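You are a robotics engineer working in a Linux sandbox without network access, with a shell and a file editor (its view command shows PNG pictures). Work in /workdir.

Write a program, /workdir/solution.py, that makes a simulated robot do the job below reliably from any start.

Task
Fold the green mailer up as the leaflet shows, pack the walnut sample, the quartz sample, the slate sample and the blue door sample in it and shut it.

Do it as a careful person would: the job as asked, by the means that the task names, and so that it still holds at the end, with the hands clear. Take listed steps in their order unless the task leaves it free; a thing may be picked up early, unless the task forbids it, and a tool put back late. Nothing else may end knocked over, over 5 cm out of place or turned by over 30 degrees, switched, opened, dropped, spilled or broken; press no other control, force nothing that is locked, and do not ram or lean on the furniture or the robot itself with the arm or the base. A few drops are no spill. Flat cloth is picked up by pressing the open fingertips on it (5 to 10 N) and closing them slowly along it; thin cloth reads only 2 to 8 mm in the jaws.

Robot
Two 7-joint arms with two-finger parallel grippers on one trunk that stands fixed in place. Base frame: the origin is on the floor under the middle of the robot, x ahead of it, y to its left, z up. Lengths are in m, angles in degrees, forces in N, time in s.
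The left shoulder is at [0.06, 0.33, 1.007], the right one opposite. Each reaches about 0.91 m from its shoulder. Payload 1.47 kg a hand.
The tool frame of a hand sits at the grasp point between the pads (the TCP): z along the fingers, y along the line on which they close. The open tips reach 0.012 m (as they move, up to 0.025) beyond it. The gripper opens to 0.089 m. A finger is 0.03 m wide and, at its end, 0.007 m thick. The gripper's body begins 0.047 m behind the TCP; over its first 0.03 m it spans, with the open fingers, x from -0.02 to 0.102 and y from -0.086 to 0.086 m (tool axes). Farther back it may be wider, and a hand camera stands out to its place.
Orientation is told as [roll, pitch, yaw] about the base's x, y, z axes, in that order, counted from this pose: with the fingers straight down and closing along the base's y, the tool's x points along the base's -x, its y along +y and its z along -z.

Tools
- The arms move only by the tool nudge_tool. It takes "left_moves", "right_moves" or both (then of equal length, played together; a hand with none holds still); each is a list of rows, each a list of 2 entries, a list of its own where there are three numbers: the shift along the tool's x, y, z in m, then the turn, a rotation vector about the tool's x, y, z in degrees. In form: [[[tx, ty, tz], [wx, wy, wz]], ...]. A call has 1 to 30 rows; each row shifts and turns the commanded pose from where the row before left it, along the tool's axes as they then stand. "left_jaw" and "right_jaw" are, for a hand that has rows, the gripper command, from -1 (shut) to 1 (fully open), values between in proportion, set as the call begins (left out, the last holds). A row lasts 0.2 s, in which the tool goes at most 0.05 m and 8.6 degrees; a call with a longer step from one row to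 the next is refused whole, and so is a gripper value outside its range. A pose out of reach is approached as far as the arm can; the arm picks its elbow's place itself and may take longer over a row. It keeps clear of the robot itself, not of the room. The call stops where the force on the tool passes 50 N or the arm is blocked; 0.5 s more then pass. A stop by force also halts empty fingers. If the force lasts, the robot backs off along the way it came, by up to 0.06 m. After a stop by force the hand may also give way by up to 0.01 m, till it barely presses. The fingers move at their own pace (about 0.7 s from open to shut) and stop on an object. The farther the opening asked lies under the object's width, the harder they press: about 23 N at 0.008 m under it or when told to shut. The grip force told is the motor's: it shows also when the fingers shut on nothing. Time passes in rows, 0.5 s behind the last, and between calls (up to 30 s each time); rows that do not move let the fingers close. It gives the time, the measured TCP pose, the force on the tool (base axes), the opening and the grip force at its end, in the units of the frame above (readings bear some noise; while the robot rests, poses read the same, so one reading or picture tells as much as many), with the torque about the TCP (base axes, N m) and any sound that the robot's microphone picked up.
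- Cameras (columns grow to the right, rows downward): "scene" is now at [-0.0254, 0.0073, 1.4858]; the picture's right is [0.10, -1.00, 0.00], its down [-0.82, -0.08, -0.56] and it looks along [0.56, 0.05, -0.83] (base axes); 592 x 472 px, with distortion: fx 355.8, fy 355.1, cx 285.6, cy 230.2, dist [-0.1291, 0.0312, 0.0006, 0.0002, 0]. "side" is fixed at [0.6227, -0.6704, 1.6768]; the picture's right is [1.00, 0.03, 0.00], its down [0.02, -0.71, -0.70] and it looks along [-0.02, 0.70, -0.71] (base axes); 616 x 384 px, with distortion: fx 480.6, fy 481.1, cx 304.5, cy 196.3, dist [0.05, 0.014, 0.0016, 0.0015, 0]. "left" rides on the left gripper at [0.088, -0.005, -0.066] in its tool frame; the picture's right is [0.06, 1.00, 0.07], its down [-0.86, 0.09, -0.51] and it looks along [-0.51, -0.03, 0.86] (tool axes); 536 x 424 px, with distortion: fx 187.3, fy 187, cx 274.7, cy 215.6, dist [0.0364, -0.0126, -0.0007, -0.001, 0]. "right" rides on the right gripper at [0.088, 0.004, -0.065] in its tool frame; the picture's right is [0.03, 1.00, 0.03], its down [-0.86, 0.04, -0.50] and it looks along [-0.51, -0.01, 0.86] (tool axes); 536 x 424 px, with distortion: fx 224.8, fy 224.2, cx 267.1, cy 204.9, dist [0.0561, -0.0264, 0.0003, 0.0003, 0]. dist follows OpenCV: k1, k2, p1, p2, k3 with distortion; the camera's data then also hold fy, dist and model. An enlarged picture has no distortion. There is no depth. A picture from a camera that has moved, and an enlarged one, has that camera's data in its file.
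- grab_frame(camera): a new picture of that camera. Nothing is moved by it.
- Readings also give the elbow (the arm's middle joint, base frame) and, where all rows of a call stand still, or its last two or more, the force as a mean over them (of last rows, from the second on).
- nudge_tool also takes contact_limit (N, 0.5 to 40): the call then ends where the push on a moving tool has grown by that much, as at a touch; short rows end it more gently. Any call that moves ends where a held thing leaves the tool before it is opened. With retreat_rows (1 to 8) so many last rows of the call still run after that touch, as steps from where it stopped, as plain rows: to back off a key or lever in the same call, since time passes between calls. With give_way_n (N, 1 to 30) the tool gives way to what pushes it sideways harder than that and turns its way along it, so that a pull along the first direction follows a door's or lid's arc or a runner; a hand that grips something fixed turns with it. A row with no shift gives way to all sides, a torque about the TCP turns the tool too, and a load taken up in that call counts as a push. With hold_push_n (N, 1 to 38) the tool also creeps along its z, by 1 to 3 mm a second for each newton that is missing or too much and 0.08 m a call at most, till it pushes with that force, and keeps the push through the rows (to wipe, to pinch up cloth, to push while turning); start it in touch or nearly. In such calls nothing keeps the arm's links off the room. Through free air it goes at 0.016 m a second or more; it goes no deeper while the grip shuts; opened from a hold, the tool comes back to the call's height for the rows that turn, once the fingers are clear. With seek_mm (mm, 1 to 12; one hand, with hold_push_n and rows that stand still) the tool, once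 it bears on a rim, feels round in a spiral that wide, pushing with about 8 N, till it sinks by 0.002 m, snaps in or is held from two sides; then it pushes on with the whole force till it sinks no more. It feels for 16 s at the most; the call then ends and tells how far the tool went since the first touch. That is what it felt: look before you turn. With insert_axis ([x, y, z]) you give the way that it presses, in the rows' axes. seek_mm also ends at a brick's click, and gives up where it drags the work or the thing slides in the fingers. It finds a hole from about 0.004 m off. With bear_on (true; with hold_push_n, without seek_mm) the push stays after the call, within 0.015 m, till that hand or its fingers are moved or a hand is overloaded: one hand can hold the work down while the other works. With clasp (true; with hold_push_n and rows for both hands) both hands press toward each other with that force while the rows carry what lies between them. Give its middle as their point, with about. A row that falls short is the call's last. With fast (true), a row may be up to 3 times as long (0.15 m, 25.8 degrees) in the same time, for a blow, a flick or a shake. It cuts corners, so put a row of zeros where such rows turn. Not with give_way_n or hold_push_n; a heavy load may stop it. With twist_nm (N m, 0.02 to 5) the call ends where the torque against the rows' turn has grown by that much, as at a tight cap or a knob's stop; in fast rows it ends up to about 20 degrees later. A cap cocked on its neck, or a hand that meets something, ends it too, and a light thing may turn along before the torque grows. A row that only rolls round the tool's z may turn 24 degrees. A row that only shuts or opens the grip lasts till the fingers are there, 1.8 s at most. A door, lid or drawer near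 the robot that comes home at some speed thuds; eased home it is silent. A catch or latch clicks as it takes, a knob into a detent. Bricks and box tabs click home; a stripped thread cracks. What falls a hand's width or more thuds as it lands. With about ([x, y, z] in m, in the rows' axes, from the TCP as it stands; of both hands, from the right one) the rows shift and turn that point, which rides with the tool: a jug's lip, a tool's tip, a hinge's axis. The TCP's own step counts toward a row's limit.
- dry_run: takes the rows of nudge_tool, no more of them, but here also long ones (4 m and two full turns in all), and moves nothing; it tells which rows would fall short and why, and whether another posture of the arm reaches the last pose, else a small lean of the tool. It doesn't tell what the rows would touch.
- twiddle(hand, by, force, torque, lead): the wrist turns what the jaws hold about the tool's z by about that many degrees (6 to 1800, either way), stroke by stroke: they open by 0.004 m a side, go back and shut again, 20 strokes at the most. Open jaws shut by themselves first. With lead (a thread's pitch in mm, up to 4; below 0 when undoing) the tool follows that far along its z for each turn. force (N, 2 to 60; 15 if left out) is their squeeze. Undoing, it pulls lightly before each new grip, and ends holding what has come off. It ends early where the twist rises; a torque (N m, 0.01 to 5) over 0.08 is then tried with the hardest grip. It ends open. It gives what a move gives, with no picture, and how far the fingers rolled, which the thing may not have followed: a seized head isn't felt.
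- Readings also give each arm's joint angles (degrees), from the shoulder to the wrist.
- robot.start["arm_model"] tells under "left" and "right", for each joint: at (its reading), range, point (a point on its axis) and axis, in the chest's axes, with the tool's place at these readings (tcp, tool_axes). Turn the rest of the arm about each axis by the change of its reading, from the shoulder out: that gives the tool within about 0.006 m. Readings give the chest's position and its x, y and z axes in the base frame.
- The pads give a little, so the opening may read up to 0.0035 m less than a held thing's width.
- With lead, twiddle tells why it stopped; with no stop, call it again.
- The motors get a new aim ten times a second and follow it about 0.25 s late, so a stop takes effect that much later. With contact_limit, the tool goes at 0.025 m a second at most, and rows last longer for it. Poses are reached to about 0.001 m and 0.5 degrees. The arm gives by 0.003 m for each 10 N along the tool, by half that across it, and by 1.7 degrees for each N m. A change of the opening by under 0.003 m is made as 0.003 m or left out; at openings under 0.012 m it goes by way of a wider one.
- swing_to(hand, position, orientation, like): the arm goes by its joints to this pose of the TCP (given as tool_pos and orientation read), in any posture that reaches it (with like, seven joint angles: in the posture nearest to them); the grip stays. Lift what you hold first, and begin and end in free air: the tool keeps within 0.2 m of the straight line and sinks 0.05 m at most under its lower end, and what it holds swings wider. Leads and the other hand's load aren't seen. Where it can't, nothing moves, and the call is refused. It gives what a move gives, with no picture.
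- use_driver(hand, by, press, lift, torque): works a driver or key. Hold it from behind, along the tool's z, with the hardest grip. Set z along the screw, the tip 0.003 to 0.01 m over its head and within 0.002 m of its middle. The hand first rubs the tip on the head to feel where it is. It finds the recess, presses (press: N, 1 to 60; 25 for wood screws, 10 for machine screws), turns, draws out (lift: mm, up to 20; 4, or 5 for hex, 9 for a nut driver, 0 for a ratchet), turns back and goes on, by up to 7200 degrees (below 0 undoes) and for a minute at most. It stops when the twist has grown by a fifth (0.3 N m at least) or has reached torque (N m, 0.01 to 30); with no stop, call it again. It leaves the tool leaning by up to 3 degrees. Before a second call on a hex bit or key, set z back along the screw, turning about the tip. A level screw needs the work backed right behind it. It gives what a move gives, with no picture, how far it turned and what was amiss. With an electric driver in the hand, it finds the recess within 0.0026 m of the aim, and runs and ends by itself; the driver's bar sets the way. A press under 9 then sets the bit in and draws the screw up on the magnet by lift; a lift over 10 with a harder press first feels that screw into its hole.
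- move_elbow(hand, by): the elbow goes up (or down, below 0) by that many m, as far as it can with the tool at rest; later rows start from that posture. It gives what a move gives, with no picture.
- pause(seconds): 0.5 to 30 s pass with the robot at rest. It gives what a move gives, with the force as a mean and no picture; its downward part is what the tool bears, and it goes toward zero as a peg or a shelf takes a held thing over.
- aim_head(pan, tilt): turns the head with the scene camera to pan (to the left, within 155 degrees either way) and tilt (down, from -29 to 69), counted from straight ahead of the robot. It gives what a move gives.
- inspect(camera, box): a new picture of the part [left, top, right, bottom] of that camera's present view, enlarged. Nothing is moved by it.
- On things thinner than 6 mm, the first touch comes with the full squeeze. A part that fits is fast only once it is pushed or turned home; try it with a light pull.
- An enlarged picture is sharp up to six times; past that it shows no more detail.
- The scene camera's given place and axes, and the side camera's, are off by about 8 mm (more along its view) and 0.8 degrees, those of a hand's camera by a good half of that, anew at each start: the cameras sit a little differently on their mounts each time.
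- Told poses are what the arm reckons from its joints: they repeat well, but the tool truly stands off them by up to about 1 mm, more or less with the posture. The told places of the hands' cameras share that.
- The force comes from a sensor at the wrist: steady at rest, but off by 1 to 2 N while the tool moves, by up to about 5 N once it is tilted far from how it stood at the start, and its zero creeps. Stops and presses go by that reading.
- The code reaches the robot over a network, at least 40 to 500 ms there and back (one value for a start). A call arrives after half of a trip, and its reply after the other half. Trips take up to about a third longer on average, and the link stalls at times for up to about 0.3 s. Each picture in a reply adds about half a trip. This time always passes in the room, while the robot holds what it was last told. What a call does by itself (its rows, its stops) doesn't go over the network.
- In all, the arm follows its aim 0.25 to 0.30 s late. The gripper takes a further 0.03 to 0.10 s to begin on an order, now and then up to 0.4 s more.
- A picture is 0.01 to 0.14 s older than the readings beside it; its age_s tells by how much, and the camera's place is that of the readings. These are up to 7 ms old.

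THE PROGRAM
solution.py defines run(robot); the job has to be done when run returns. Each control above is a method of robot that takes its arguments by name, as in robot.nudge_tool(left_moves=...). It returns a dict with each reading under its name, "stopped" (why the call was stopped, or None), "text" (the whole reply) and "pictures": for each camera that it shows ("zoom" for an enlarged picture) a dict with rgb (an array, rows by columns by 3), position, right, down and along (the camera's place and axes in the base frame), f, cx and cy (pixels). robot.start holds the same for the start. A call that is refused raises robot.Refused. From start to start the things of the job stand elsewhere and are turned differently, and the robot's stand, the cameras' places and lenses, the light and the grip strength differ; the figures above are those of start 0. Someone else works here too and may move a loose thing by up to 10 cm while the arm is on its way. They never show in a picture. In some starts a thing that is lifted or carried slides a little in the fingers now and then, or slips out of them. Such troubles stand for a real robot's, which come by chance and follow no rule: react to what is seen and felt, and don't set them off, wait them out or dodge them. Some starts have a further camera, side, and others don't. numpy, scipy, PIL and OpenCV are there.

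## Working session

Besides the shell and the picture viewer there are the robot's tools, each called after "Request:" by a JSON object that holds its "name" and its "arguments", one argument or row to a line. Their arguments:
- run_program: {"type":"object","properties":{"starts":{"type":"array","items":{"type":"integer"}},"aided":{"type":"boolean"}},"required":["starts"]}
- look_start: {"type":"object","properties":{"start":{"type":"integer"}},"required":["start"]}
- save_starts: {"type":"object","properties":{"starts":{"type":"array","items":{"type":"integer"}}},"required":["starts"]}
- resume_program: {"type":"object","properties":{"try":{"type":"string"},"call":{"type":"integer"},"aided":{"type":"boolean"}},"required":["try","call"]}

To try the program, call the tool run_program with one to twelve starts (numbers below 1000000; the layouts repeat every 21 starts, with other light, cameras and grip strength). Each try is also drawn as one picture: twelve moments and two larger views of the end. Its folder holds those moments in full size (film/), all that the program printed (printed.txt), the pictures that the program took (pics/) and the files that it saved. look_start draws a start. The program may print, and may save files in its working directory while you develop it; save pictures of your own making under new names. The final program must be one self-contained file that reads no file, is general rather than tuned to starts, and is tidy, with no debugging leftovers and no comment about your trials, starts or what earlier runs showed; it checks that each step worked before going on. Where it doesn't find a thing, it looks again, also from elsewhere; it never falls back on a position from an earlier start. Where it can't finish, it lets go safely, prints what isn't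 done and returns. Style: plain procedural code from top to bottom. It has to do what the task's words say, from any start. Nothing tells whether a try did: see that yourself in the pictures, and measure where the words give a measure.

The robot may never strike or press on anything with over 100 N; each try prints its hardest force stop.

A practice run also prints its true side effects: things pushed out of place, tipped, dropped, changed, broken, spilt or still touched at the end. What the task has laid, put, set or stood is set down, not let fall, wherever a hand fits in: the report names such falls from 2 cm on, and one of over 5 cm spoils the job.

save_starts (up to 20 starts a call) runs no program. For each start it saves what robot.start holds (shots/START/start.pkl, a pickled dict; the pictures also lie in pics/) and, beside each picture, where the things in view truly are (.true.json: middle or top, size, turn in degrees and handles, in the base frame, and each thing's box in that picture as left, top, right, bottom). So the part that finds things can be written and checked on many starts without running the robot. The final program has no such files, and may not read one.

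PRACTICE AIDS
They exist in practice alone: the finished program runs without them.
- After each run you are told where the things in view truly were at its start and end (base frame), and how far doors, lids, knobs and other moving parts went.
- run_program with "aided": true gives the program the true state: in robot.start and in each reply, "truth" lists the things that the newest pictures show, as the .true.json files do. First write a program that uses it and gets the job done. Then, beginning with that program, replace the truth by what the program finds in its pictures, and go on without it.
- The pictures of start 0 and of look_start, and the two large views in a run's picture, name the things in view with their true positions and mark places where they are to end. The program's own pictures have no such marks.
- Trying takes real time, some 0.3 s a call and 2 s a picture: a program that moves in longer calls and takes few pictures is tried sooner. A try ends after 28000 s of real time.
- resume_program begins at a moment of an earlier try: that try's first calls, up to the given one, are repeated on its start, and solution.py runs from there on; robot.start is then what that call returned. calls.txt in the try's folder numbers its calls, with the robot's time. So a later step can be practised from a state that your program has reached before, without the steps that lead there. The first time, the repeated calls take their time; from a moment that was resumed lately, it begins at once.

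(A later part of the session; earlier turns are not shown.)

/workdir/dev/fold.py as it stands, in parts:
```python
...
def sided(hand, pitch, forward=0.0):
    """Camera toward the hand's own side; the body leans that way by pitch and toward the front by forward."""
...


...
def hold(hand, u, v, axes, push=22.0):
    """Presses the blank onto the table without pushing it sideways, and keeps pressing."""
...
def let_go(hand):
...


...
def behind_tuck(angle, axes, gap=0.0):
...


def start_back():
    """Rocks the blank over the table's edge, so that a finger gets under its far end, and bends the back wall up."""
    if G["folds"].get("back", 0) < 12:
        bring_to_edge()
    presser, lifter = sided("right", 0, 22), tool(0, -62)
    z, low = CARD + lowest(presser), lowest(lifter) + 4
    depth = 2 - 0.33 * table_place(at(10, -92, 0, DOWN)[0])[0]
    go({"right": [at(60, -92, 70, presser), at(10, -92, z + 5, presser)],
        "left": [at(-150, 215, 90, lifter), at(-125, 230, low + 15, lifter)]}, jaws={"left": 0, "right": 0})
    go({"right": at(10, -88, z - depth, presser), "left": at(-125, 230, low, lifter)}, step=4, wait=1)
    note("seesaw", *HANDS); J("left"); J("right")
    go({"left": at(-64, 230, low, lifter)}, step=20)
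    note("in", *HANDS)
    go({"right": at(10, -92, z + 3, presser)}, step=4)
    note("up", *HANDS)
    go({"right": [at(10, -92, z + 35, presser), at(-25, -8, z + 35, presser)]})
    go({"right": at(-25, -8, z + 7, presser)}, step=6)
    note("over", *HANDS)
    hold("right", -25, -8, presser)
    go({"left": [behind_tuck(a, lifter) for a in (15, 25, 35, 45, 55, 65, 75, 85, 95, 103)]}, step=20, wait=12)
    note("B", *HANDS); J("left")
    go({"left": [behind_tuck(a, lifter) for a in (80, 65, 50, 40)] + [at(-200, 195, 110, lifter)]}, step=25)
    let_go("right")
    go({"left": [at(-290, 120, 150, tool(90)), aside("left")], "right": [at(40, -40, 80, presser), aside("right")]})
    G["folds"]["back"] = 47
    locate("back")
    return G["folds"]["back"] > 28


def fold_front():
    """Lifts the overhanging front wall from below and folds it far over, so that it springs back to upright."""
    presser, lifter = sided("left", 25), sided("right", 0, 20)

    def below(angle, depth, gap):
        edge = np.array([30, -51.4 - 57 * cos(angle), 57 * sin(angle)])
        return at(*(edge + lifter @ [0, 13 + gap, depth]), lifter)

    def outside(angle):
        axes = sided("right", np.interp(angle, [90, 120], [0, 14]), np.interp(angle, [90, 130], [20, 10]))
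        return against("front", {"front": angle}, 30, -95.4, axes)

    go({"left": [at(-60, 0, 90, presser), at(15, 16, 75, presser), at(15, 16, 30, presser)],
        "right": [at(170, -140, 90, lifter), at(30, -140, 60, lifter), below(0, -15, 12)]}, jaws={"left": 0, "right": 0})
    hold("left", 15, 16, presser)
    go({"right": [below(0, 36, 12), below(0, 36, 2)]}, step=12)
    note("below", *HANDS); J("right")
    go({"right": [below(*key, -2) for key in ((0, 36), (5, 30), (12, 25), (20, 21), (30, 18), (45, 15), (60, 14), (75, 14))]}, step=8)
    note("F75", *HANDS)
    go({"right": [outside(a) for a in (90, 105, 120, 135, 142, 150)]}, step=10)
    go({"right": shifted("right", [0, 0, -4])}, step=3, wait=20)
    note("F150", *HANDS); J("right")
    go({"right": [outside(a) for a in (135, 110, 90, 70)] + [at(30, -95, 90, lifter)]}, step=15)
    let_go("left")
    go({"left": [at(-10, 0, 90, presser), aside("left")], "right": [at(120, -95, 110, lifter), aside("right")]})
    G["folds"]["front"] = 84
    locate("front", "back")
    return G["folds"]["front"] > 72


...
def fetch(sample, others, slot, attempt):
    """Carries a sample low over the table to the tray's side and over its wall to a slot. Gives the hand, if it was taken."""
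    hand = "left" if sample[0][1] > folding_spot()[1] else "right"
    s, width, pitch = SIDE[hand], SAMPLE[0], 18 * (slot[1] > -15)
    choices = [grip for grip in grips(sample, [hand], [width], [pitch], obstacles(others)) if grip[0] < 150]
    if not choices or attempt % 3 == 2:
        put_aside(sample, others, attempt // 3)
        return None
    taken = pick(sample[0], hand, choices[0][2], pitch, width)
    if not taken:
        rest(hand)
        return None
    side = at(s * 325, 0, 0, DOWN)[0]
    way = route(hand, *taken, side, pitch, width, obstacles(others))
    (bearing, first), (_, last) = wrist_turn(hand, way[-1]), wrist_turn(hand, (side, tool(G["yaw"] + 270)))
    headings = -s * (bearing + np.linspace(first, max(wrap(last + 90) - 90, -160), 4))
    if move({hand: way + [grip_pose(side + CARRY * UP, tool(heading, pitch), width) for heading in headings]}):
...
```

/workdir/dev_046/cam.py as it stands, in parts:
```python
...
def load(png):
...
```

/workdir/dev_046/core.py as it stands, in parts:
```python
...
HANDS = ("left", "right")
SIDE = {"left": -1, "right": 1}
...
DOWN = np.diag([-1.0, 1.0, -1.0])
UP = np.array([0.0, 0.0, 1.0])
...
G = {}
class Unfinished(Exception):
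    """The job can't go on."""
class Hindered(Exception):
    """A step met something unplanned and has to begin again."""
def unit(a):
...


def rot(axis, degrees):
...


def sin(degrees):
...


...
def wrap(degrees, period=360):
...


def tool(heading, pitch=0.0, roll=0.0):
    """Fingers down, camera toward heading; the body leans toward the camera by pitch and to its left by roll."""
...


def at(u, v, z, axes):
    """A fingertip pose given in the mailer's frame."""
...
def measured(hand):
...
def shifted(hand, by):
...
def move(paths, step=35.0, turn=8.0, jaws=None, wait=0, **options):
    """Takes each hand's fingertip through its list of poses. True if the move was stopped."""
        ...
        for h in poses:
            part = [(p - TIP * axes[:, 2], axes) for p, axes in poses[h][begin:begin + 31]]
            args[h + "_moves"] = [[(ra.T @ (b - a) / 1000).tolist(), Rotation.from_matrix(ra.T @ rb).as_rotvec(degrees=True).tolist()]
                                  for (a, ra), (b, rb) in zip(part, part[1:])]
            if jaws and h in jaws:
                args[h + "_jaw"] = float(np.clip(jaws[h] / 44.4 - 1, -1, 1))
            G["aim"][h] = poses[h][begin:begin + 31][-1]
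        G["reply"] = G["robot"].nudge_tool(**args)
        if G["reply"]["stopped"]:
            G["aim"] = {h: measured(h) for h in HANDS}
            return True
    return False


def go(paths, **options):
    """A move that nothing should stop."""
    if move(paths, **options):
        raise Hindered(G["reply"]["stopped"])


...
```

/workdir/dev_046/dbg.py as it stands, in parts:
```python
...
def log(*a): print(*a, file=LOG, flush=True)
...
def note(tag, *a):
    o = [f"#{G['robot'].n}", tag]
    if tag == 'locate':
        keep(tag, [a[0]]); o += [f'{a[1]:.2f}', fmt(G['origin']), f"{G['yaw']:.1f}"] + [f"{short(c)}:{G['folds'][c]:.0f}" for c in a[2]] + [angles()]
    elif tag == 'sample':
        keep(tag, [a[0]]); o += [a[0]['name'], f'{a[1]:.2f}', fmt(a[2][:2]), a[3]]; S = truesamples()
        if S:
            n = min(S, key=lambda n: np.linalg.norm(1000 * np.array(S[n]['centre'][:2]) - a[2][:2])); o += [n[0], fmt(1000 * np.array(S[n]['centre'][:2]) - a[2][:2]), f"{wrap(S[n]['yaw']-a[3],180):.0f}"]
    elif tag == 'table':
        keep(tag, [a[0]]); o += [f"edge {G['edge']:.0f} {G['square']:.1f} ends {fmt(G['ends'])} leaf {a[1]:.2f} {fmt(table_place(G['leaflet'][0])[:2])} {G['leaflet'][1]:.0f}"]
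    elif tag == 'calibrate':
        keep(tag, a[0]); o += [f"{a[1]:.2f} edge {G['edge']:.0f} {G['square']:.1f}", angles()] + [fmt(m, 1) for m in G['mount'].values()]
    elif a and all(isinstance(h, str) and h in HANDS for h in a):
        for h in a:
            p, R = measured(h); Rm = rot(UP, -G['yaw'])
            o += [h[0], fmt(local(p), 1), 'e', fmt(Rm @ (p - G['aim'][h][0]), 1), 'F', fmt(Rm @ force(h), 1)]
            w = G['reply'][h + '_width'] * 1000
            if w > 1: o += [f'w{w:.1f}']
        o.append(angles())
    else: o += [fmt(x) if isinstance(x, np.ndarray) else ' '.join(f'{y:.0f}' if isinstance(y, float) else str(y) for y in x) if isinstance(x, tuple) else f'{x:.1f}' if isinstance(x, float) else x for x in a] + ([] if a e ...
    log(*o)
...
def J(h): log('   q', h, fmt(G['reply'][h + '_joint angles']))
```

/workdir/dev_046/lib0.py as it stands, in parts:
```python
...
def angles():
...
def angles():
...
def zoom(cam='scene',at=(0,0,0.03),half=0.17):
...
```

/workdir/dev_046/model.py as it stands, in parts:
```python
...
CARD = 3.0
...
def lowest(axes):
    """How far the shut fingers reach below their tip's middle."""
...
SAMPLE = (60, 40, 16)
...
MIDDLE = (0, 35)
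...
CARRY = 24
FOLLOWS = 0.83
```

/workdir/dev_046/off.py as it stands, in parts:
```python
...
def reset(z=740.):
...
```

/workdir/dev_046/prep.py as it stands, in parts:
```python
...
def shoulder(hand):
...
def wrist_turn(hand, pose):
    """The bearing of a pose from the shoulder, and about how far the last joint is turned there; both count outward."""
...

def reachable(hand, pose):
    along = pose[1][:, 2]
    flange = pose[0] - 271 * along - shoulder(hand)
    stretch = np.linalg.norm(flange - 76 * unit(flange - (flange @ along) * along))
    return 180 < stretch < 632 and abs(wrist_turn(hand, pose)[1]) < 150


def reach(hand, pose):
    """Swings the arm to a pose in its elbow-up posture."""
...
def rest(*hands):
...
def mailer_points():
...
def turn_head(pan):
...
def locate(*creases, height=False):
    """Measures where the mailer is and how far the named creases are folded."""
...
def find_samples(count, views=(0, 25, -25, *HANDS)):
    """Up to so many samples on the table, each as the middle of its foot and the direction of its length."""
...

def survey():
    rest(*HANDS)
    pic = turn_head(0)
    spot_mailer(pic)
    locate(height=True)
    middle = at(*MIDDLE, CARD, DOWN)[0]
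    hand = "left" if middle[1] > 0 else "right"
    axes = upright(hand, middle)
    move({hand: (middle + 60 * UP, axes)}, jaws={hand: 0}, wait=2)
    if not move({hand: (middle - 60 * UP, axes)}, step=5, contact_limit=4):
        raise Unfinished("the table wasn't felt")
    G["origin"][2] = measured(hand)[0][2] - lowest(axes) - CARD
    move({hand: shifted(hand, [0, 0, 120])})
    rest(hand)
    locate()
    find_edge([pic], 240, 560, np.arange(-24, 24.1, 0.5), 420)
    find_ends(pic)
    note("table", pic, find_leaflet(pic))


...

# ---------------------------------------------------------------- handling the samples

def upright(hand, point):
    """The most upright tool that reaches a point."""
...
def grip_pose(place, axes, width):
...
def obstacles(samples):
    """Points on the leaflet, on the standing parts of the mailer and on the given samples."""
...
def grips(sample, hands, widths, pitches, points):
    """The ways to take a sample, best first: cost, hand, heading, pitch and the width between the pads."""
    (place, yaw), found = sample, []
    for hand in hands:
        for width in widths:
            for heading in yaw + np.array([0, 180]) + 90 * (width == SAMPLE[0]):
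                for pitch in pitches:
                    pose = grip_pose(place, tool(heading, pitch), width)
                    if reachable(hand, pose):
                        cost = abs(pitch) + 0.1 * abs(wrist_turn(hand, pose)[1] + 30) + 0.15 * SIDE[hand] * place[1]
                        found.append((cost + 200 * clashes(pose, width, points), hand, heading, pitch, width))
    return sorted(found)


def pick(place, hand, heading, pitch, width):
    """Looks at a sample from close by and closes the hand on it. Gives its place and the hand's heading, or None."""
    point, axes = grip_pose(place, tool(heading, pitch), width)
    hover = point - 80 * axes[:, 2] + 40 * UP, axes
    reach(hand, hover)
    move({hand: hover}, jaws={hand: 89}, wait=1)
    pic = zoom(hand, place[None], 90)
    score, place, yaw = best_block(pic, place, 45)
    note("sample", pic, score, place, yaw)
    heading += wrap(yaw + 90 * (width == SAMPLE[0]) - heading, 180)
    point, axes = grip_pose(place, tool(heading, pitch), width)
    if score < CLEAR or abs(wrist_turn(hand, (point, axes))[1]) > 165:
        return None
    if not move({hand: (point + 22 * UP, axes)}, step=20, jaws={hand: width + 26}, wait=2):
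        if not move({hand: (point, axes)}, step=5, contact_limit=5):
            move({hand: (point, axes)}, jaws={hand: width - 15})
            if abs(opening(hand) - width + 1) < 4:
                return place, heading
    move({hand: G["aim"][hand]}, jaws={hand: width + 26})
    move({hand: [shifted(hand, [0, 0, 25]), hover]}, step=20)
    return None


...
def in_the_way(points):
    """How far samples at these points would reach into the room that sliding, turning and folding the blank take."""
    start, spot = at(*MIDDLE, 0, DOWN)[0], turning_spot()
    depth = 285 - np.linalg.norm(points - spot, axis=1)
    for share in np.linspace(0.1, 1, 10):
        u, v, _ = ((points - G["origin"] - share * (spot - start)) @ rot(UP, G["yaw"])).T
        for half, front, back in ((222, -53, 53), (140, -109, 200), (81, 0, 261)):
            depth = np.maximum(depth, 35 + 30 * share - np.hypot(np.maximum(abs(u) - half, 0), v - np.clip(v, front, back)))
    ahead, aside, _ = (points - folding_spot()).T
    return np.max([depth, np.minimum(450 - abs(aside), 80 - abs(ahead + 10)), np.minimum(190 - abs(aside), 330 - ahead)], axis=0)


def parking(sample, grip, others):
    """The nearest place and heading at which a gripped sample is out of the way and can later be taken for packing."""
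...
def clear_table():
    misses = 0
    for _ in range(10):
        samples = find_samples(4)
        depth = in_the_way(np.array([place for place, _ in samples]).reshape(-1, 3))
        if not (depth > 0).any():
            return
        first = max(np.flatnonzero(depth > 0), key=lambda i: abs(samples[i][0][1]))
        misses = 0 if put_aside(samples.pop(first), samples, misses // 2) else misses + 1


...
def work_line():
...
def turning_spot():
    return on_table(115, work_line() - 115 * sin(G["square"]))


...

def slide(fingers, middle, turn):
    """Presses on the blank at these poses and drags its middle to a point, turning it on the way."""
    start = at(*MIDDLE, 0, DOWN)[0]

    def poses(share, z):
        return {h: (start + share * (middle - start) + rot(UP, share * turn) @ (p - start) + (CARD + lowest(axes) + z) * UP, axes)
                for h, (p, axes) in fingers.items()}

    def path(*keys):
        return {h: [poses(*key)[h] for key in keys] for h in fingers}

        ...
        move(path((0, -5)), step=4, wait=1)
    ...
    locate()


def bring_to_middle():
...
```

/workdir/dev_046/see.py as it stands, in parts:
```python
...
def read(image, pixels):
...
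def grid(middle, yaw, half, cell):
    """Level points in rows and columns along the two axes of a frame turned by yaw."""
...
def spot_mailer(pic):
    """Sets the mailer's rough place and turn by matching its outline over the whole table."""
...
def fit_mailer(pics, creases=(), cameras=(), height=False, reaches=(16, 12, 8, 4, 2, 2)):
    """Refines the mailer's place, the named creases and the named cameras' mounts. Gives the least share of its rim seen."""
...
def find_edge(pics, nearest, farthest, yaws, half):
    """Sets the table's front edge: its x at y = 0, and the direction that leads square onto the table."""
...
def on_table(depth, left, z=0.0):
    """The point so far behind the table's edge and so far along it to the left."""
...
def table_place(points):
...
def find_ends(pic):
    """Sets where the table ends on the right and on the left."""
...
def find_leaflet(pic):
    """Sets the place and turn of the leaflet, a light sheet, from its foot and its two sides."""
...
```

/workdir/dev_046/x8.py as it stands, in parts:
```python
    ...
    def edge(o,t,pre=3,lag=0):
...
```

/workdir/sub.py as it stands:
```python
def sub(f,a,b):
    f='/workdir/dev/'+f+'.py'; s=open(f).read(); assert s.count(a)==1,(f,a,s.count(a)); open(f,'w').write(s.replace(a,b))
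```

```bash
cd /workdir && python3 - <<'E'
from sub import sub
sub('core','''        if G["reply"]["stopped"]:
            G["aim"] = {''','''        if G["reply"]["stopped"] or "out of reach" in G["reply"]["text"]:
            G["aim"] = {''')
sub('core','raise Hindered(G["reply"]["stopped"])','raise Hindered(G["reply"]["stopped"] or "a pose is out of reach")')
sub('prep','''def reachable(hand, pose):
    along = pose[1][:, 2]
    flange = pose[0] - 271 * along - shoulder(hand)
    stretch = np.linalg.norm(flange - 76 * unit(flange - (flange @ along) * along))
    return 180 < stretch < 632 and abs(wrist_turn(hand, pose)[1]) < 150
''','''def stretch(hand, pose):
    """How far the wrist is from the shoulder at a pose."""
    along = pose[1][:, 2]
    flange = pose[0] - 271 * along - shoulder(hand)
    return np.linalg.norm(flange - 76 * unit(flange - (flange @ along) * along))


def reachable(hand, pose):
    return 180 < stretch(hand, pose) < ARM and abs(wrist_turn(hand, pose)[1]) < 150
''')
sub('model','FOLLOWS = 0.83','ARM = 636\n# Concave corners of the blank, for the left and the right fingertip, between which it can neither slip nor turn.\nCAGES = [((-s * 150, -72), (s * u, v))[::order] for u, v in ((150, 72), (93, 221)) for s in (1, -1) for order in (1, -1)]')
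s=open('dev/prep.py').read(); a=s.index('def survey'); b=s.index('# ---------------------------------------------------------------- handling')
s=s[:a]+'''def feel_table():
    """Finds the blank, and the table's height by touching it."""
    eye = turn_head(0)["place"]
    for _ in range(3):
        spot_mailer(turn_head(0))
        locate(height=True)
        middle = at(*MIDDLE, CARD, DOWN)[0]
        hand = "left" if middle[1] > 0 else "right"
        axes = upright(hand, middle)
        move({hand: (middle + 70 * UP, axes)}, jaws={hand: 0}, wait=2)
        move({hand: (middle - 70 * UP, axes)}, step=5, contact_limit=4)
        felt, z = G["reply"]["stopped"], measured(hand)[0][2] - lowest(axes) - CARD
        move({hand: shifted(hand, [0, 0, 120])})
        rest(hand)
        if felt:
            G["origin"] = eye + (G["origin"] - eye) * (z - eye[2]) / (G["origin"][2] - eye[2])
            return
    raise Unfinished("the table wasn't felt")


def calibrate(hands):
    """Finds how the head's camera and those of these hands sit on their mounts, from several views of the flat blank."""
    for _ in range(3):
        pics, mounts = [], dict(G["mount"])
        for hand in hands:
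            away = (at(*MIDDLE, 0, DOWN)[0] - shoulder(hand)) * [1, 1, 0] + [30, 0, 0]
            point = np.array([*(shoulder(hand) + unit(away) * min(np.linalg.norm(away), 620))[:2], G["origin"][2] + 270])
            for heading in (-80, 5, 90):
                move({hand: (point, tool(-SIDE[hand] * heading))}, jaws={hand: 89}, wait=3)
                pics.append(zoom(hand, mailer_points(), 30))
            rest(hand)
        spot_mailer(turn_head(0))
        pics.append(zoom("scene", mailer_points(), 40))
        fit_mailer(pics[-1:], reaches=(30, 24, 16, 12, 8))
        fit_mailer(pics[:-1], reaches=(50, 40, 30, 24, 16))
        seen = fit_mailer(pics, cameras=("scene", *hands), reaches=(50, 40, 30, 24, 16, 12, 8, 4, 2, 2, 2))
        note("calibrate", pics, seen)
        if seen > 0.6:
            return pics
        G["mount"] = mounts
    raise Unfinished("the cameras don't agree on the blank")


def survey():
    """Finds the table's edge and ends, and the leaflet."""
    pic = turn_head(0)
    find_edge([pic], 240, 560, np.arange(-24, 24.1, 0.5), 420)
    find_ends(pic)
    note("table", pic, find_leaflet(pic))


'''+s[b:]
a=s.index('def slide(')
s=s[:a]+'''def corner_pose(hand, corner, middle, yaw, z=0.0, heading=90):
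    """A fingertip on the table in a corner of a blank that lies so. Far out, it leans toward the shoulder."""
    turn = rot(UP, yaw)
    point = middle + turn @ [corner[0] - MIDDLE[0], corner[1] - MIDDLE[1], z]
    away = (point - shoulder(hand)) * [1, 1, 0]
    lean = np.interp(np.linalg.norm(away), [660, 780], [0, 22]) * (unit(away) @ turn[:, 0])
    return point + 5 * abs(sin(lean)) * UP, turn @ rot([0, 1, 0], -lean) @ tool(heading)


def cage_room(cage, middle, yaw, points):
    """The least room that the fingertips in a cage have: to the table's edge, the arms' reach, each other and the points."""
    poses = [corner_pose(hand, corner, middle, yaw) for hand, corner in zip(HANDS, cage)]
    return min(min(table_place(pose[0])[0] - 15, ARM - stretch(hand, pose), np.linalg.norm(points - pose[0], axis=1).min() - 30,
                   (poses[0][0] - poses[1][0])[1] - 170) for hand, pose in zip(HANDS, poses))


def next_stroke(goal, points):
    """The cage to use now and the pose to bring the blank to with it, on the best way to a goal. None if no cage fits."""
    here = at(*MIDDLE, 0, DOWN)[0], G["yaw"]
    places = grid(turning_spot(), G["square"], (50, 25), 25)[:, ::2].reshape(-1, 3)
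    poses = [here, goal] + [(place, G["yaw"] + turn) for turn in range(0, 360, 10) for place in places]
    room = np.array([[cage_room(cage, *pose, points) for pose in poses] for cage in CAGES])
    if room[:, 0].max() < 0:
        return None
    tight = np.exp(-np.maximum(room, -100) / 10) + 20 * (room < 0)
    tight += [max(0, 250 - np.linalg.norm(points - place, axis=1).min()) / 20 + np.linalg.norm(place - goal[0]) / 1000 for place, _ in poses]
    to_go = np.where(np.arange(len(poses)) == 1, 0, np.inf)
    for _ in range(6):
        to_go = np.minimum(to_go, (tight + 1 + (tight + to_go).min(1, keepdims=True)).min(0))
    to_go[0] = np.inf
    if not in_middle():
        to_go[:2] = to_go[2 + len(places):] = np.inf
    cage, pose = np.unravel_index((tight[:, :1] + tight + to_go).argmin(), tight.shape)
    note("stroke", int(cage), poses[pose][0], float(poses[pose][1]), room[cage, [0, pose]], float(to_go[pose]))
    return CAGES[cage], *poses[pose]


def slide(cage, middle, yaw):
    """Sets the two fingertips in a cage and slides the blank to a pose."""
    start, turn, paths = at(*MIDDLE, 0, DOWN)[0], wrap(yaw - G["yaw"]), {}
    beyond = middle + 5 * unit(middle - start)
    for hand, corner in zip(HANDS, cage):
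        halfway = corner_pose(hand, corner, (start + middle) / 2, G["yaw"] + turn / 2)
        heading = 90 if abs(wrist_turn(hand, halfway)[1]) < 90 else -90
        keys = [(0, 75), (0, 8)] + [(share, -2.5) for share in np.linspace(0, 1, 3 + int(abs(turn) / 4))] + [(1, 10), (1, 75)]
        paths[hand] = [corner_pose(hand, corner, start + share * (beyond - start), G["yaw"] + share * turn, z, heading) for share, z in keys]
        reach(hand, paths[hand][0])
    for part, step in ((slice(1, 2), 18), (slice(2, 3), 4), (slice(3, -2), 15)):
        if move({h: paths[h][part] for h in HANDS}, step=step, jaws=dict.fromkeys(HANDS, 0), wait=1):
            break
        note("cage", *HANDS)
    move({h: [shifted(h, [0, 0, 10]), shifted(h, [0, 0, 75])] for h in HANDS})
    G["origin"], G["yaw"] = middle - rot(UP, yaw) @ [*MIDDLE, 0], wrap(yaw)


def drag():
    """Presses one fingertip on the blank and draws it part of the way to the turning spot."""
    start = at(*MIDDLE, CARD, DOWN)[0]
    way = (turning_spot() - start) * [1, 1, 0]
    way *= min(1, 90 / np.linalg.norm(way))
    point = min((at(0, v, CARD, DOWN)[0] - 0.2 * way for v in (0, 160)), key=lambda p: np.linalg.norm(p - turning_spot()))
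    hand = "left" if point[1] > 0 else "right"
    axes = upright(hand, point)
    point += lowest(axes) * UP
    reach(hand, (point + 75 * UP, axes))
    if not move({hand: [(point + z * UP, axes) for z in (50, 30, 15, 6, 0, -4, -4)]}, jaws={hand: 0}):
        move({hand: (point + way - 4 * UP, axes)}, step=20)
    move({hand: [shifted(hand, [0, 0, 10]), shifted(hand, [0, 0, 75])]})
    G["origin"] = G["origin"] + 0.7 * way


def in_middle():
    return np.linalg.norm(at(*MIDDLE, 0, DOWN)[0] - turning_spot()) < 85


def bring_to_edge():
    """Turns the blank square to the table, with its front wall over the edge."""
    for _ in range(12):
        goal = on_table(56 + MIDDLE[1], table_place(turning_spot())[1]), G["square"] - 90
        short, aside, _ = table_place(goal[0]) - table_place(at(*MIDDLE, 0, DOWN)[0])
        if abs(wrap(goal[1] - G["yaw"])) < 3.5 and abs(short) < 6 and abs(aside) < 20:
            return
        stroke = next_stroke(goal, obstacles(G["samples"]))
        if stroke:
            slide(*stroke)
        else:
            drag()
        rest(*HANDS)
        locate()
    raise Unfinished("the blank doesn't come to the table's edge")


def lay_out():
    """Finds everything, clears the room that the work needs and brings the blank to the table's edge."""
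    rest(*HANDS)
    feel_table()
    calibrate(["left" if G["origin"][1] > 0 else "right"])
    survey()
    clear_table()
    locate()
    bring_to_edge()
    find_edge(calibrate(HANDS)[:-1], G["edge"] - 30, G["edge"] + 30, G["square"] + np.arange(-3, 3.1, 0.5), 420)
    log("edge", G["edge"], G["square"])
'''
open('dev/prep.py','w').write(s)
sub('prep','on_table(115, work_line() - 115 * sin(G["square"]))','on_table(145, work_line() - 110 * sin(G["square"]))')
sub('prep','''    depth = 285 - np.linalg.norm(points - spot, axis=1)''','''    depth = 310 - np.linalg.norm(points - spot, axis=1)''')
sub('prep','''        samples = find_samples(4)
        depth''','''        samples = G["samples"] = find_samples(4)
        depth''')
sub('prep','''            for heading in yaw + np.array([0, 180]) + 90 * (width == SAMPLE[0]):
                for pitch in pitches:
                    pose''','''            for turn in (0, 180, 20, -20, 200, 160) if len(pitches) > 1 else (0, 180):
                for pitch in pitches:
                    heading = yaw + turn + 90 * (width == SAMPLE[0])
                    pose''')
sub('prep','''found.append((cost + 200 * clashes''','''found.append((cost + 100 * (turn % 180 > 0) + 200 * clashes''')
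sub('prep','''def pick(place, hand, heading, pitch, width):
    """Looks at a sample from close by and closes the hand on it. Gives its place and the hand's heading, or None."""
    point, axes = grip_pose(place,''','''def pick(sample, hand, heading, pitch, width):
    """Looks at a sample from close by and closes the hand on it. Gives its place and the hand's heading, or None."""
    place, before = sample
    point, axes = grip_pose(place,''')
sub('prep','heading += wrap(yaw + 90 * (width == SAMPLE[0]) - heading, 180)','heading += wrap(yaw - before, 180)')
sub('prep','pick(sample[0],','pick(sample,'); sub('fold','pick(sample[0],','pick(sample,')
sub('dbg','''f"{a[1]:.2f} edge {G['edge']:.0f} {G['square']:.1f}", angles()]''','''f"{a[1]:.2f}", angles()]''')
sub('main','''            survey()
            clear_table()
            locate()
            bring_to_middle()
            calibrate()
''','''            lay_out()
''')
s=open('dev/fold.py').read(); a=s.index('    presser, lifter = sided("right", 0, 22)'); b=s.index('    G["folds"]["back"] = 47')
s=s[:a]+'''    rocker, presser, lifter = tool(270), tool(270, 10), tool(0, -62)
    low, depth = lowest(lifter) + 4, 1 - 0.31 * table_place(at(30, -94, 0, DOWN)[0])[0]
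    reach("right", at(30, -109, 80, rocker))
    go({"right": at(30, -109, 10, rocker), "left": [at(-200, 170, 130, tool(60, -20)), at(-150, 215, 90, lifter), at(-125, 230, low + 15, lifter)]},
       jaws={"left": 0, "right": 0})
    go({"right": at(30, -108, CARD - depth, rocker), "left": at(-125, 230, low, lifter)}, step=4, wait=1)
    note("seesaw", *HANDS); J("left"); J("right")
    go({"left": at(-64, 230, low, lifter)}, step=20)
    go({"right": [at(30, -109, z, rocker) for z in (-4, 0, 4, 10, 40)] + [at(-15, 0, z, presser) for z in (40, 30, 20, 13)]})
    note("over", *HANDS)
    hold("right", -15, 0, presser)
    go({"left": [behind_tuck(a, lifter) for a in (15, 25, 35, 45, 55, 65, 75, 85, 96)]}, step=20, wait=12)
    note("B", *HANDS); J("left")
    go({"left": [behind_tuck(a, lifter) for a in (80, 65, 50, 38)] + [at(-200, 195, 110, lifter)]}, step=25)
    let_go("right")
    go({"left": [at(-290, 120, 150, tool(90)), aside("left")], "right": at(40, -40, 150, presser)})
    reach("right", aside("right"))
'''+s[b:]
open('dev/fold.py','w').write(s)
sub('fold','''sided("left", 25), sided("right", 0, 20)
''','''sided("left", 25), sided("right", 0, 20) @ skew
''')
sub('fold','''    presser, lifter = sided("left", 25)''','''    skew = rot(UP, -25)
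    presser, lifter = sided("left", 25)''')
sub('fold','edge + lifter @ [0, 13 + gap, depth]','edge + lifter @ skew.T @ [0, 18 + gap, depth]')
sub('fold','''np.interp(angle, [90, 130], [20, 10]))''','''np.interp(angle, [90, 130], [20, 10])) @ rot(UP, np.interp(angle, [90, 130], [-25, 0]))''')
E
cat > dev/t2.py <<'E'
exec(open('/workdir/dev/off.py').read())
exec(open('/workdir/dev/prep.py').read()); exec(open('/workdir/dev/fold.py').read())
out=[]
def note(tag,*a):
    if tag=='stroke': out.append(f"c{a[0]}>{table_place(a[1])[0]:.0f}/{wrap(a[2]):.0f}[{a[3][0]:.0f},{a[3][1]:.0f}]")
cache='/tmp/layouts.pkl'; C=pickle.load(open(cache,'rb')) if os.path.exists(cache) else {}
for s in map(int,sys.argv[1:]):
    pics,T=start(s); m=T['green mailer']; reset(1000*m['centre'][2]-1.5); G['origin'][:2]=1000*np.array(m['centre'][:2]); G['yaw']=m['yaw']
    if s not in C:
        p=pics['scene']; o=G['origin'].copy(); y=G['yaw']; find_edge([p],240,560,np.arange(-24,24.1,0.5),420); find_ends(p); find_leaflet(p); C[s]={k:G[k] for k in ('edge','square','ends','leaflet')}; pickle.dump(C,open(cache,'wb'))
    G.update(C[s]); S=[(np.array([*(1000*np.array(t['centre'][:2])),G['origin'][2]]),t['yaw']) for n,t in T.items() if n.endswith('sample') and 'goal' not in n]
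    out.clear(); t0=time.time()
    try:
        for _ in range(8):
            d=in_the_way(np.array([p for p,_ in S]))
            if not (d>0).any(): break
            k=max(np.flatnonzero(d>0),key=lambda i:abs(S[i][0][1])); q=S.pop(k); ch=grips(q,HANDS,SAMPLE[:2],(0,-15,-30,-45),obstacles(S))
            if not ch: out.append('UNREACH'); continue
            spot,last=parking(q,ch[0],S); S.append((spot,q[1]+last-ch[0][2])); out.append(f"P{ch[0][0]:.0f}({spot[0]:.0f},{spot[1]:.0f})")
    except Unfinished as e: out.append(str(e))
    goal=on_table(91,table_place(turning_spot())[1]),G['square']-90
    for _ in range(8):
        st=next_stroke(goal,obstacles(S))
        if st is None:
            w=(turning_spot()-at(*MIDDLE,0,DOWN)[0]); G['origin']=G['origin']+0.6*w*min(1,90/np.linalg.norm(w)); out.append('drag'); continue
        G['origin'],G['yaw']=st[1]-rot(UP,st[2])@[*MIDDLE,0],wrap(st[2])
        if st[1] is goal[0]: break
    print(s,f"e{G['edge']:.0f}",*out,f'{time.time()-t0:.0f}s')
print(wrist_turn('right',at(30,-110,0,sided('right',0,20))),wrist_turn('right',at(30,-110,0,sided('right',0,20)@rot(UP,-25))))
E
python3 dev/t2.py $(seq 0 20)
```

```text
0 e449 P-60(667,400) P-22(735,-258) P23(689,-355) c0>170/-84[4,55] c0>91/-82[55,-31] 2s
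1 e414 P1(732,-234) P0(664,-341) c5>170/23[46,27] c7>91/-78[5,-31] 2s
2 e366 P-64(519,493) P-43(622,-299) c7>91/-88[47,-31] 1s
3 e480 P-23(733,271) P136(680,376) c3>91/-103[83,-31] 1s
4 e458 P-15(670,275) P14(704,-460) c3>120/-85[5,53] c3>91/-104[53,-31] 2s
5 e380 P-15(639,-300) c4>95/-143[51,89] c4>91/-82[89,-31] 2s
6 e408 P-21(648,-294) P-18(737,-246) c1>95/63[62,101] c1>170/13[101,28] c7>91/-88[28,-31] 2s
7 e430 P-63(572,-490) P-39(729,-313) P-38(668,299) P-27(739,381) c0>91/-97[66,-31] 1s
8 e416 P-57(676,-403) P-21(664,288) P30(744,379) c2>95/89[29,71] c2>195/169[71,29] c4>91/-102[22,-31] 3s
9 e406 P-26(648,-265) P-13(735,-343) c6>195/158[80,87] c4>91/-82[5,-31] 2s
10 e335 P-50(400,-349) P-34(633,270) P-32(730,197) c3>95/-73[93,45] c3>91/-98[45,-31] 2s
11 e360 P-47(615,338) P-29(610,-301) P1(734,-220) c0>145/-87[48,39] c0>91/-81[39,-31] 2s
12 e450 P-57(669,350) P-49(676,-371) P-36(611,-473) c0>91/-93[86,-31] 1s
13 e439 P8(733,-276) P47(746,331) c2>120/98[73,51] c1>170/18[52,12] c7>91/-76[24,-31] 2s
14 e382 P-52(627,360) P-31(635,-274) P2(733,-216) c1>195/13[67,38] c7>91/-82[30,-31] 2s
15 e365 P-71(615,473) P-13(726,-209) P28(616,-265) c0>120/-92[58,40] c0>91/-77[40,-31] 2s
16 e380 P-47(622,-338) P-43(630,303) c3>91/-102[73,-31] 1s
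17 e382 P-57(623,331) P-51(479,475) P-39(633,-306) P-24(732,-259) c1>170/14[72,15] c7>91/-81[43,-31] 2s
18 e359 P-38(616,-319) P-5(736,-232) c2>120/154[32,53] c6>195/-176[53,46] c4>91/-78[56,-31] 3s
19 e377 P-60(620,437) P-19(685,-241) P-13(632,-346) c3>120/-41[77,47] c7>91/-77[107,-31] 2s
20 e406 P-8(657,262) P2(747,319) c5>195/61[28,27] c5>195/1[27,54] c7>91/-103[45,-31] 2s
(np.float64(-45.915048916894705), np.float64(148.9150489168947)) (np.float64(-45.915048916894705), np.float64(122.52286710664913))
```

```bash
cd /workdir && python3 - <<'E'
from sub import sub
sub('prep','def cage_room(cage, middle, yaw, points):','def cage_room(cage, middle, yaw, points, overhang):')
sub('prep','table_place(pose[0])[0] - 15, ARM','table_place(pose[0])[0] + overhang, ARM')
sub('prep','[cage_room(cage, *pose, points) for pose in poses]','[cage_room(cage, *pose, points, 60 if i < 2 else -15) for i, pose in enumerate(poses)]')
sub('prep','''[(share, -2.5) for share''','''[(share, low) for share''')
sub('prep','''        keys = [(0, 75), (0, 8)]''','''        low = -2.5 if table_place(at(*corner, 0, DOWN)[0])[0] > -5 else 1
        keys = [(0, 75), (0, 8)]''')
E
python3 dev/t2.py $(seq 0 20) | sed 's/P[-0-9]*([-0-9,]*) //g'; ./rs
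```

```text
0 e449 c0>170/-84[73,55] c3>91/-82[112,44] 2s
1 e414 c5>170/23[46,27] c7>91/-78[5,44] 2s
2 e366 c7>91/-88[47,44] 1s
3 e480 c3>91/-103[114,44] 1s
4 e458 c3>120/-85[5,53] c3>91/-104[128,44] 2s
5 e380 c4>95/-143[51,89] c0>91/-82[42,44] 2s
6 e408 c1>95/63[62,101] c1>170/13[143,28] c7>91/-88[37,44] 2s
7 e430 c0>91/-97[141,44] 1s
8 e416 c2>95/89[29,71] c2>195/169[85,29] c4>91/-102[22,44] 3s
9 e406 c6>195/158[80,87] c4>91/-82[11,14] 2s
10 e335 c3>95/-73[93,45] c3>91/-98[74,44] 2s
11 e360 c0>145/-87[48,39] c0>91/-81[92,44] 2s
12 e450 c0>91/-93[86,44] 1s
13 e439 c2>120/98[73,51] c1>170/18[52,12] c7>91/-76[24,44] 3s
14 e382 c1>195/13[67,38] c7>91/-82[30,44] 2s
15 e365 c0>120/-92[58,40] c0>91/-77[115,44] 2s
16 e380 c3>91/-102[73,44] 1s
17 e382 c1>170/14[72,15] c7>91/-81[43,44] 2s
18 e359 c2>120/154[32,53] c6>195/-166[92,26] c0>91/-78[42,44] 2s
19 e377 c3>120/-41[77,47] c3>91/-77[113,44] 2s
20 e406 c5>195/61[28,27] c5>195/-9[102,38] c3>91/-103[19,44] 3s
(np.float64(-45.915048916894705), np.float64(148.9150489168947)) (np.float64(-45.915048916894705), np.float64(122.52286710664913))
```

Request:
{"name": "run_program", "arguments": {
  "starts": [1,3,13],
  "aided": true
}}

```text
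start 1: the program ran to its end; ended at 431 s after 190 calls; force stops 0; side effects: none; picture: runs/049_start1/film.png
truly, at the start (base frame, m): green mailer middle [0.645, 0.284, 0.745], turned 23.0 degrees; walnut sample middle [0.662, -0.016, 0.751], turned -150.0 degrees; green mailer inside top [0.644, 0.288, 0.746], turned 23.0 degrees; quartz sample middle [0.433, 0.505, 0.751], turned 84.0 degrees; slate sample middle [0.681, 0.618, 0.751], turned 174.0 degrees; blue door sample middle [0.773, -0.107, 0.751], turned 28.0 degrees; green mailer left lid wing middle [0.483, 0.389, 0.745], turned to 0.0 degrees (shut 90.0, open 0.0); green mailer tuck flap middle [0.553, 0.5, 0.745], turned to -0.0 degrees (shut 90.0, open 0.0); green mailer lid middle [0.583, 0.431, 0.745], turned to -0.0 degrees (shut 90.0, open 0.0); green mailer left back ear middle [0.506, 0.311, 0.745], turned to 0.0 degrees (shut 90.0, open 0.0); green mailer back wall middle [0.614, 0.359, 0.745], turned to -0.0 degrees (shut 90.0, open 0.0); green mailer right lid wing middle [0.682, 0.474, 0.745], turned to 0.0 degrees (shut 90.0, open 0.0); green mailer left outer wall middle [0.528, 0.234, 0.745], turned to -0.0 degrees (shut 90.0, open 0.0); green mailer left wall top middle [0.498, 0.222, 0.745], turned to -0.0 degrees (shut 90.0, open 0.0); green mailer left inner wall middle [0.469, 0.209, 0.745], turned to -0.0 degrees (shut 90.0, open 0.0); green mailer right back ear middle [0.722, 0.403, 0.745], turned to 0.0 degrees (shut 90.0, open 0.0)
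truly, at the end (base frame, m): green mailer middle [0.575, 0.047, 0.745], turned -90.0 degrees; walnut sample middle [0.66, -0.358, 0.751], turned -153.0 degrees; green mailer inside top [0.579, 0.047, 0.746], turned -90.0 degrees; quartz sample middle [0.433, 0.505, 0.751], turned 84.0 degrees; slate sample middle [0.681, 0.618, 0.751], turned 174.0 degrees; blue door sample middle [0.728, -0.251, 0.751], turned 27.0 degrees
truly, parts that move: green mailer left lid wing turns from 90 (shut) to 0 (open) degrees: 0 at the start, 0 to 0.9 on the way, 0.9 at the end; green mailer tuck flap turns from 90 (shut) to 0 (open) degrees: -0 at the start, -0 to 2.8 on the way, 1.3 at the end; green mailer lid turns from 90 (shut) to 0 (open) degrees: -0 at the start, -0.3 to 9.5 on the way, -0.3 at the end; green mailer left back ear turns from 90 (shut) to 0 (open) degrees: 0 at the start, 0 to 0.3 on the way, 0.2 at the end; green mailer back wall turns from 90 (shut) to 0 (open) degrees: -0 at the start, -0.1 to 83.1 on the way, 35.8 at the end; green mailer right lid wing turns from 90 (shut) to 0 (open) degrees: 0 at the start, 0 to 0 on the way, 0 at the end; green mailer left outer wall turns from 90 (shut) to 0 (open) degrees: -0 at the start, -0 to 0.3 on the way, 0 at the end; green mailer left wall top turns from 90 (shut) to 0 (open) degrees: -0 at the start, -0 to -0 on the way, -0 at the end

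start 3: the program ran to its end; ended at 245 s after 117 calls; force stops 0; side effects: none; picture: runs/049_start3/film.png
truly, at the start (base frame, m): green mailer middle [0.6, -0.101, 0.746], turned -63.0 degrees; walnut sample middle [0.882, 0.095, 0.752], turned 22.0 degrees; green mailer inside top [0.604, -0.1, 0.747], turned -63.0 degrees; quartz sample middle [0.753, 0.177, 0.752], turned -92.0 degrees; slate sample middle [0.443, -0.364, 0.752], turned -12.0 degrees; blue door sample middle [0.452, -0.493, 0.752], turned 38.0 degrees; green mailer right front ear middle [0.583, -0.242, 0.746], turned to -0.0 degrees (shut 90.0, open 0.0); green mailer left inner wall middle [0.514, 0.069, 0.746], turned to -0.0 degrees (shut 90.0, open 0.0); green mailer right inner wall middle [0.687, -0.272, 0.746], turned to -0.0 degrees (shut 90.0, open 0.0); green mailer right wall top middle [0.673, -0.244, 0.746], turned to -0.0 degrees (shut 90.0, open 0.0); green mailer left wall top middle [0.528, 0.041, 0.746], turned to -0.0 degrees (shut 90.0, open 0.0); green mailer right outer wall middle [0.658, -0.215, 0.746], turned to -0.0 degrees (shut 90.0, open 0.0); green mailer left outer wall middle [0.543, 0.012, 0.746], turned to -0.0 degrees (shut 90.0, open 0.0); green mailer left front ear middle [0.477, -0.033, 0.746], turned to -0.0 degrees (shut 90.0, open 0.0); green mailer front wall middle [0.529, -0.138, 0.746], turned to 0.0 degrees (shut 90.0, open 0.0); green mailer left back ear middle [0.618, 0.039, 0.746], turned to 0.0 degrees (shut 90.0, open 0.0)
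truly, at the end (base frame, m): green mailer middle [0.523, -0.027, 0.746], turned -101.0 degrees; walnut sample middle [0.682, 0.37, 0.752], turned 1.0 degrees; green mailer inside top [0.527, -0.027, 0.747], turned -101.0 degrees; quartz sample middle [0.733, 0.266, 0.752], turned -53.0 degrees; slate sample middle [0.443, -0.364, 0.752], turned -12.0 degrees; blue door sample middle [0.452, -0.493, 0.752], turned 38.0 degrees; green mailer right inner wall middle [0.486, -0.214, 0.746], turned to -0.0 degrees (shut 90.0, open 0.0)
truly, parts that move: green mailer right front ear turns from 90 (shut) to 0 (open) degrees: -0 at the start, -0 to 1.4 on the way, 1.4 at the end; green mailer left inner wall turns from 90 (shut) to 0 (open) degrees: -0 at the start, -0 to -0 on the way, 0 at the end; green mailer right inner wall turns from 90 (shut) to 0 (open) degrees: -0 at the start, -0 to -0 on the way, -0 at the end; green mailer right wall top turns from 90 (shut) to 0 (open) degrees: -0 at the start, -0 to -0 on the way, 0 at the end; green mailer left wall top turns from 90 (shut) to 0 (open) degrees: -0 at the start, -0 to -0 on the way, 0 at the end; green mailer right outer wall turns from 90 (shut) to 0 (open) degrees: -0 at the start, -0 to -0 on the way, -0 at the end; green mailer left outer wall turns from 90 (shut) to 0 (open) degrees: -0 at the start, -0 to -0 on the way, -0 at the end; green mailer left front ear turns from 90 (shut) to 0 (open) degrees: -0 at the start, -0 to -0 on the way, 0 at the end

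start 13: the program ran to its end; ended at 311 s after 155 calls; force stops 0; side effects: none; picture: runs/049_start13/film.png
truly, at the start (base frame, m): green mailer middle [0.575, 0.228, 0.736], turned 98.0 degrees; walnut sample middle [0.755, -0.049, 0.743], turned 48.0 degrees; green mailer inside top [0.571, 0.228, 0.738], turned 98.0 degrees; quartz sample middle [0.577, 0.503, 0.743], turned 12.0 degrees; slate sample middle [0.45, 0.521, 0.743], turned -23.0 degrees; blue door sample middle [0.827, 0.033, 0.743], turned 110.0 degrees; green mailer left lid wing middle [0.432, 0.099, 0.736], turned to 0.0 degrees (shut 90.0, open 0.0); green mailer left back ear middle [0.513, 0.101, 0.736], turned to 0.0 degrees (shut 90.0, open 0.0); green mailer left inner wall middle [0.602, 0.039, 0.736], turned to -0.0 degrees (shut 90.0, open 0.0); green mailer left wall top middle [0.597, 0.07, 0.736], turned to -0.0 degrees (shut 90.0, open 0.0); green mailer left outer wall middle [0.593, 0.102, 0.736], turned to -0.0 degrees (shut 90.0, open 0.0); green mailer right back ear middle [0.48, 0.333, 0.736], turned to 0.0 degrees (shut 90.0, open 0.0); green mailer right inner wall middle [0.547, 0.418, 0.736], turned to -0.0 degrees (shut 90.0, open 0.0); green mailer lid middle [0.417, 0.206, 0.736], turned to -0.0 degrees (shut 90.0, open 0.0); green mailer right wall top middle [0.552, 0.387, 0.736], turned to -0.0 degrees (shut 90.0, open 0.0); green mailer right outer wall middle [0.556, 0.355, 0.736], turned to -0.0 degrees (shut 90.0, open 0.0)
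truly, at the end (base frame, m): green mailer middle [0.524, 0.012, 0.767], turned -94.0 degrees; walnut sample middle [0.732, -0.264, 0.743], turned 48.0 degrees; green mailer inside top [0.528, 0.011, 0.765], turned -94.0 degrees; quartz sample middle [0.577, 0.503, 0.743], turned 12.0 degrees; slate sample middle [0.45, 0.521, 0.743], turned -23.0 degrees; blue door sample middle [0.723, 0.38, 0.743], turned 150.0 degrees; green mailer right inner wall middle [0.512, -0.179, 0.767], turned to 0.0 degrees (shut 90.0, open 0.0); green mailer left inner wall middle [0.536, 0.203, 0.767], turned to 0.0 degrees (shut 90.0, open 0.0); green mailer right wall top middle [0.514, -0.148, 0.767], turned to 0.0 degrees (shut 90.0, open 0.0); green mailer right front ear middle [0.481, -0.103, 0.824], turned to -9.2 degrees (shut 90.0, open 0.0); green mailer left wall top middle [0.534, 0.171, 0.767], turned to 0.0 degrees (shut 90.0, open 0.0); green mailer right outer wall middle [0.516, -0.116, 0.767], turned to 0.0 degrees (shut 90.0, open 0.0); green mailer left front ear middle [0.495, 0.131, 0.824], turned to -10.6 degrees (shut 90.0, open 0.0); green mailer left outer wall middle [0.532, 0.139, 0.767], turned to 0.0 degrees (shut 90.0, open 0.0); green mailer right back ear middle [0.586, -0.11, 0.737], turned to 0.0 degrees (shut 90.0, open 0.0); green mailer right lid wing middle [0.667, -0.106, 0.737], turned to 0.0 degrees (shut 90.0, open 0.0)
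truly, parts that move: green mailer left lid wing turns from 90 (shut) to 0 (open) degrees: 0 at the start, 0 to 0.7 on the way, 0.7 at the end; green mailer left back ear turns from 90 (shut) to 0 (open) degrees: 0 at the start, 0 to 0 on the way, 0 at the end; green mailer left inner wall turns from 90 (shut) to 0 (open) degrees: -0 at the start, -0 to -0 on the way, 0 at the end; green mailer left wall top turns from 90 (shut) to 0 (open) degrees: -0 at the start, -0 to -0 on the way, 0 at the end; green mailer left outer wall turns from 90 (shut) to 0 (open) degrees: -0 at the start, -0 to -0 on the way, 0 at the end; green mailer right back ear turns from 90 (shut) to 0 (open) degrees: 0 at the start, 0 to 0 on the way, 0 at the end; green mailer right inner wall turns from 90 (shut) to 0 (open) degrees: -0 at the start, -0 to -0 on the way, 0 at the end; green mailer lid turns from 90 (shut) to 0 (open) degrees: -0 at the start, -0.5 to 9.4 on the way, -0.5 at the end
```

```bash
cd /workdir; ./sm 049
```

```text
##### 049_start1
park park 
   [51 nudge_tool] stopped in row 6 (right hand): the held thing left the tool
 park rbwall@122 ffwall@139 mmotabl@154 fbwall@163 
   [164 nudge_tool] left hand out of reach, approached as far as the arm can: row 24 (row 24: the arm is stretched; short by 0.005 m and 2.0 degrees)
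   HINDERED a pose is out of reach
   [166 nudge_tool] left hand out of reach, approached as far as the arm can: row 7 (row 7: the arm is stretched; short by 0.01 m and 0.0 degrees)
 fbwall@172 
   [173 nudge_tool] left hand out of reach, approached as far as the arm can: row 26 (row 26: the arm is stretched; short by 0.005 m and 2.0 degrees)
   HINDERED a pose is out of reach
   [175 nudge_tool] left hand out of reach, approached as far as the arm can: row 7 (row 7: the arm is stretched; short by 0.01 m and 0.0 degrees)
 fbwall@181 
   [182 nudge_tool] left hand out of reach, approached as far as the arm can: row 26 (row 26: the arm is stretched; short by 0.005 m and 2.0 degrees)
   HINDERED a pose is out of reach
   [184 nudge_tool] left hand out of reach, approached as far as the arm can: row 6 (row 6: the arm is stretched; short by 0.01 m and 0.0 degrees)
   <run_path>.Unfinished: could not fold the back wall
##### 049_start13
park park rbwall@106 ffwall@123 mmotabl@138 
   File "solution.py", line 1185, in bring_to_spot
   File "solution.py", line 665, in locate
   <run_path>.Unfinished: the mailer can't be made out
##### 049_start3
park park rbwall@87 
   [89 nudge_tool] left hand out of reach, approached as far as the arm can: row 26 (row 26: the arm is stretched; short by 0.009 m and 7.0 degrees)
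   HINDERED a pose is out of reach
   [91 nudge_tool] left hand out of reach, approached as far as the arm can: row 5 (row 5: the arm is stretched; short by 0.01 m and 0.0 degrees)
 rbwall@97 
   [99 nudge_tool] left hand out of reach, approached as far as the arm can: row 26 (row 26: the arm is stretched; short by 0.009 m and 7.0 degrees)
   HINDERED a pose is out of reach
   [101 nudge_tool] left hand out of reach, approached as far as the arm can: row 4 (row 4: the arm is stretched; short by 0.01 m and 0.0 degrees)
 rbwall@107 
   [109 nudge_tool] left hand out of reach, approached as far as the arm can: row 26 (row 26: the arm is stretched; short by 0.009 m and 7.0 degrees)
   HINDERED a pose is out of reach
   [111 nudge_tool] left hand out of reach, approached as far as the arm can: row 6 (row 6: the arm is stretched; short by 0.01 m and 0.0 degrees)
   <run_path>.Unfinished: could not raise the back wall
```

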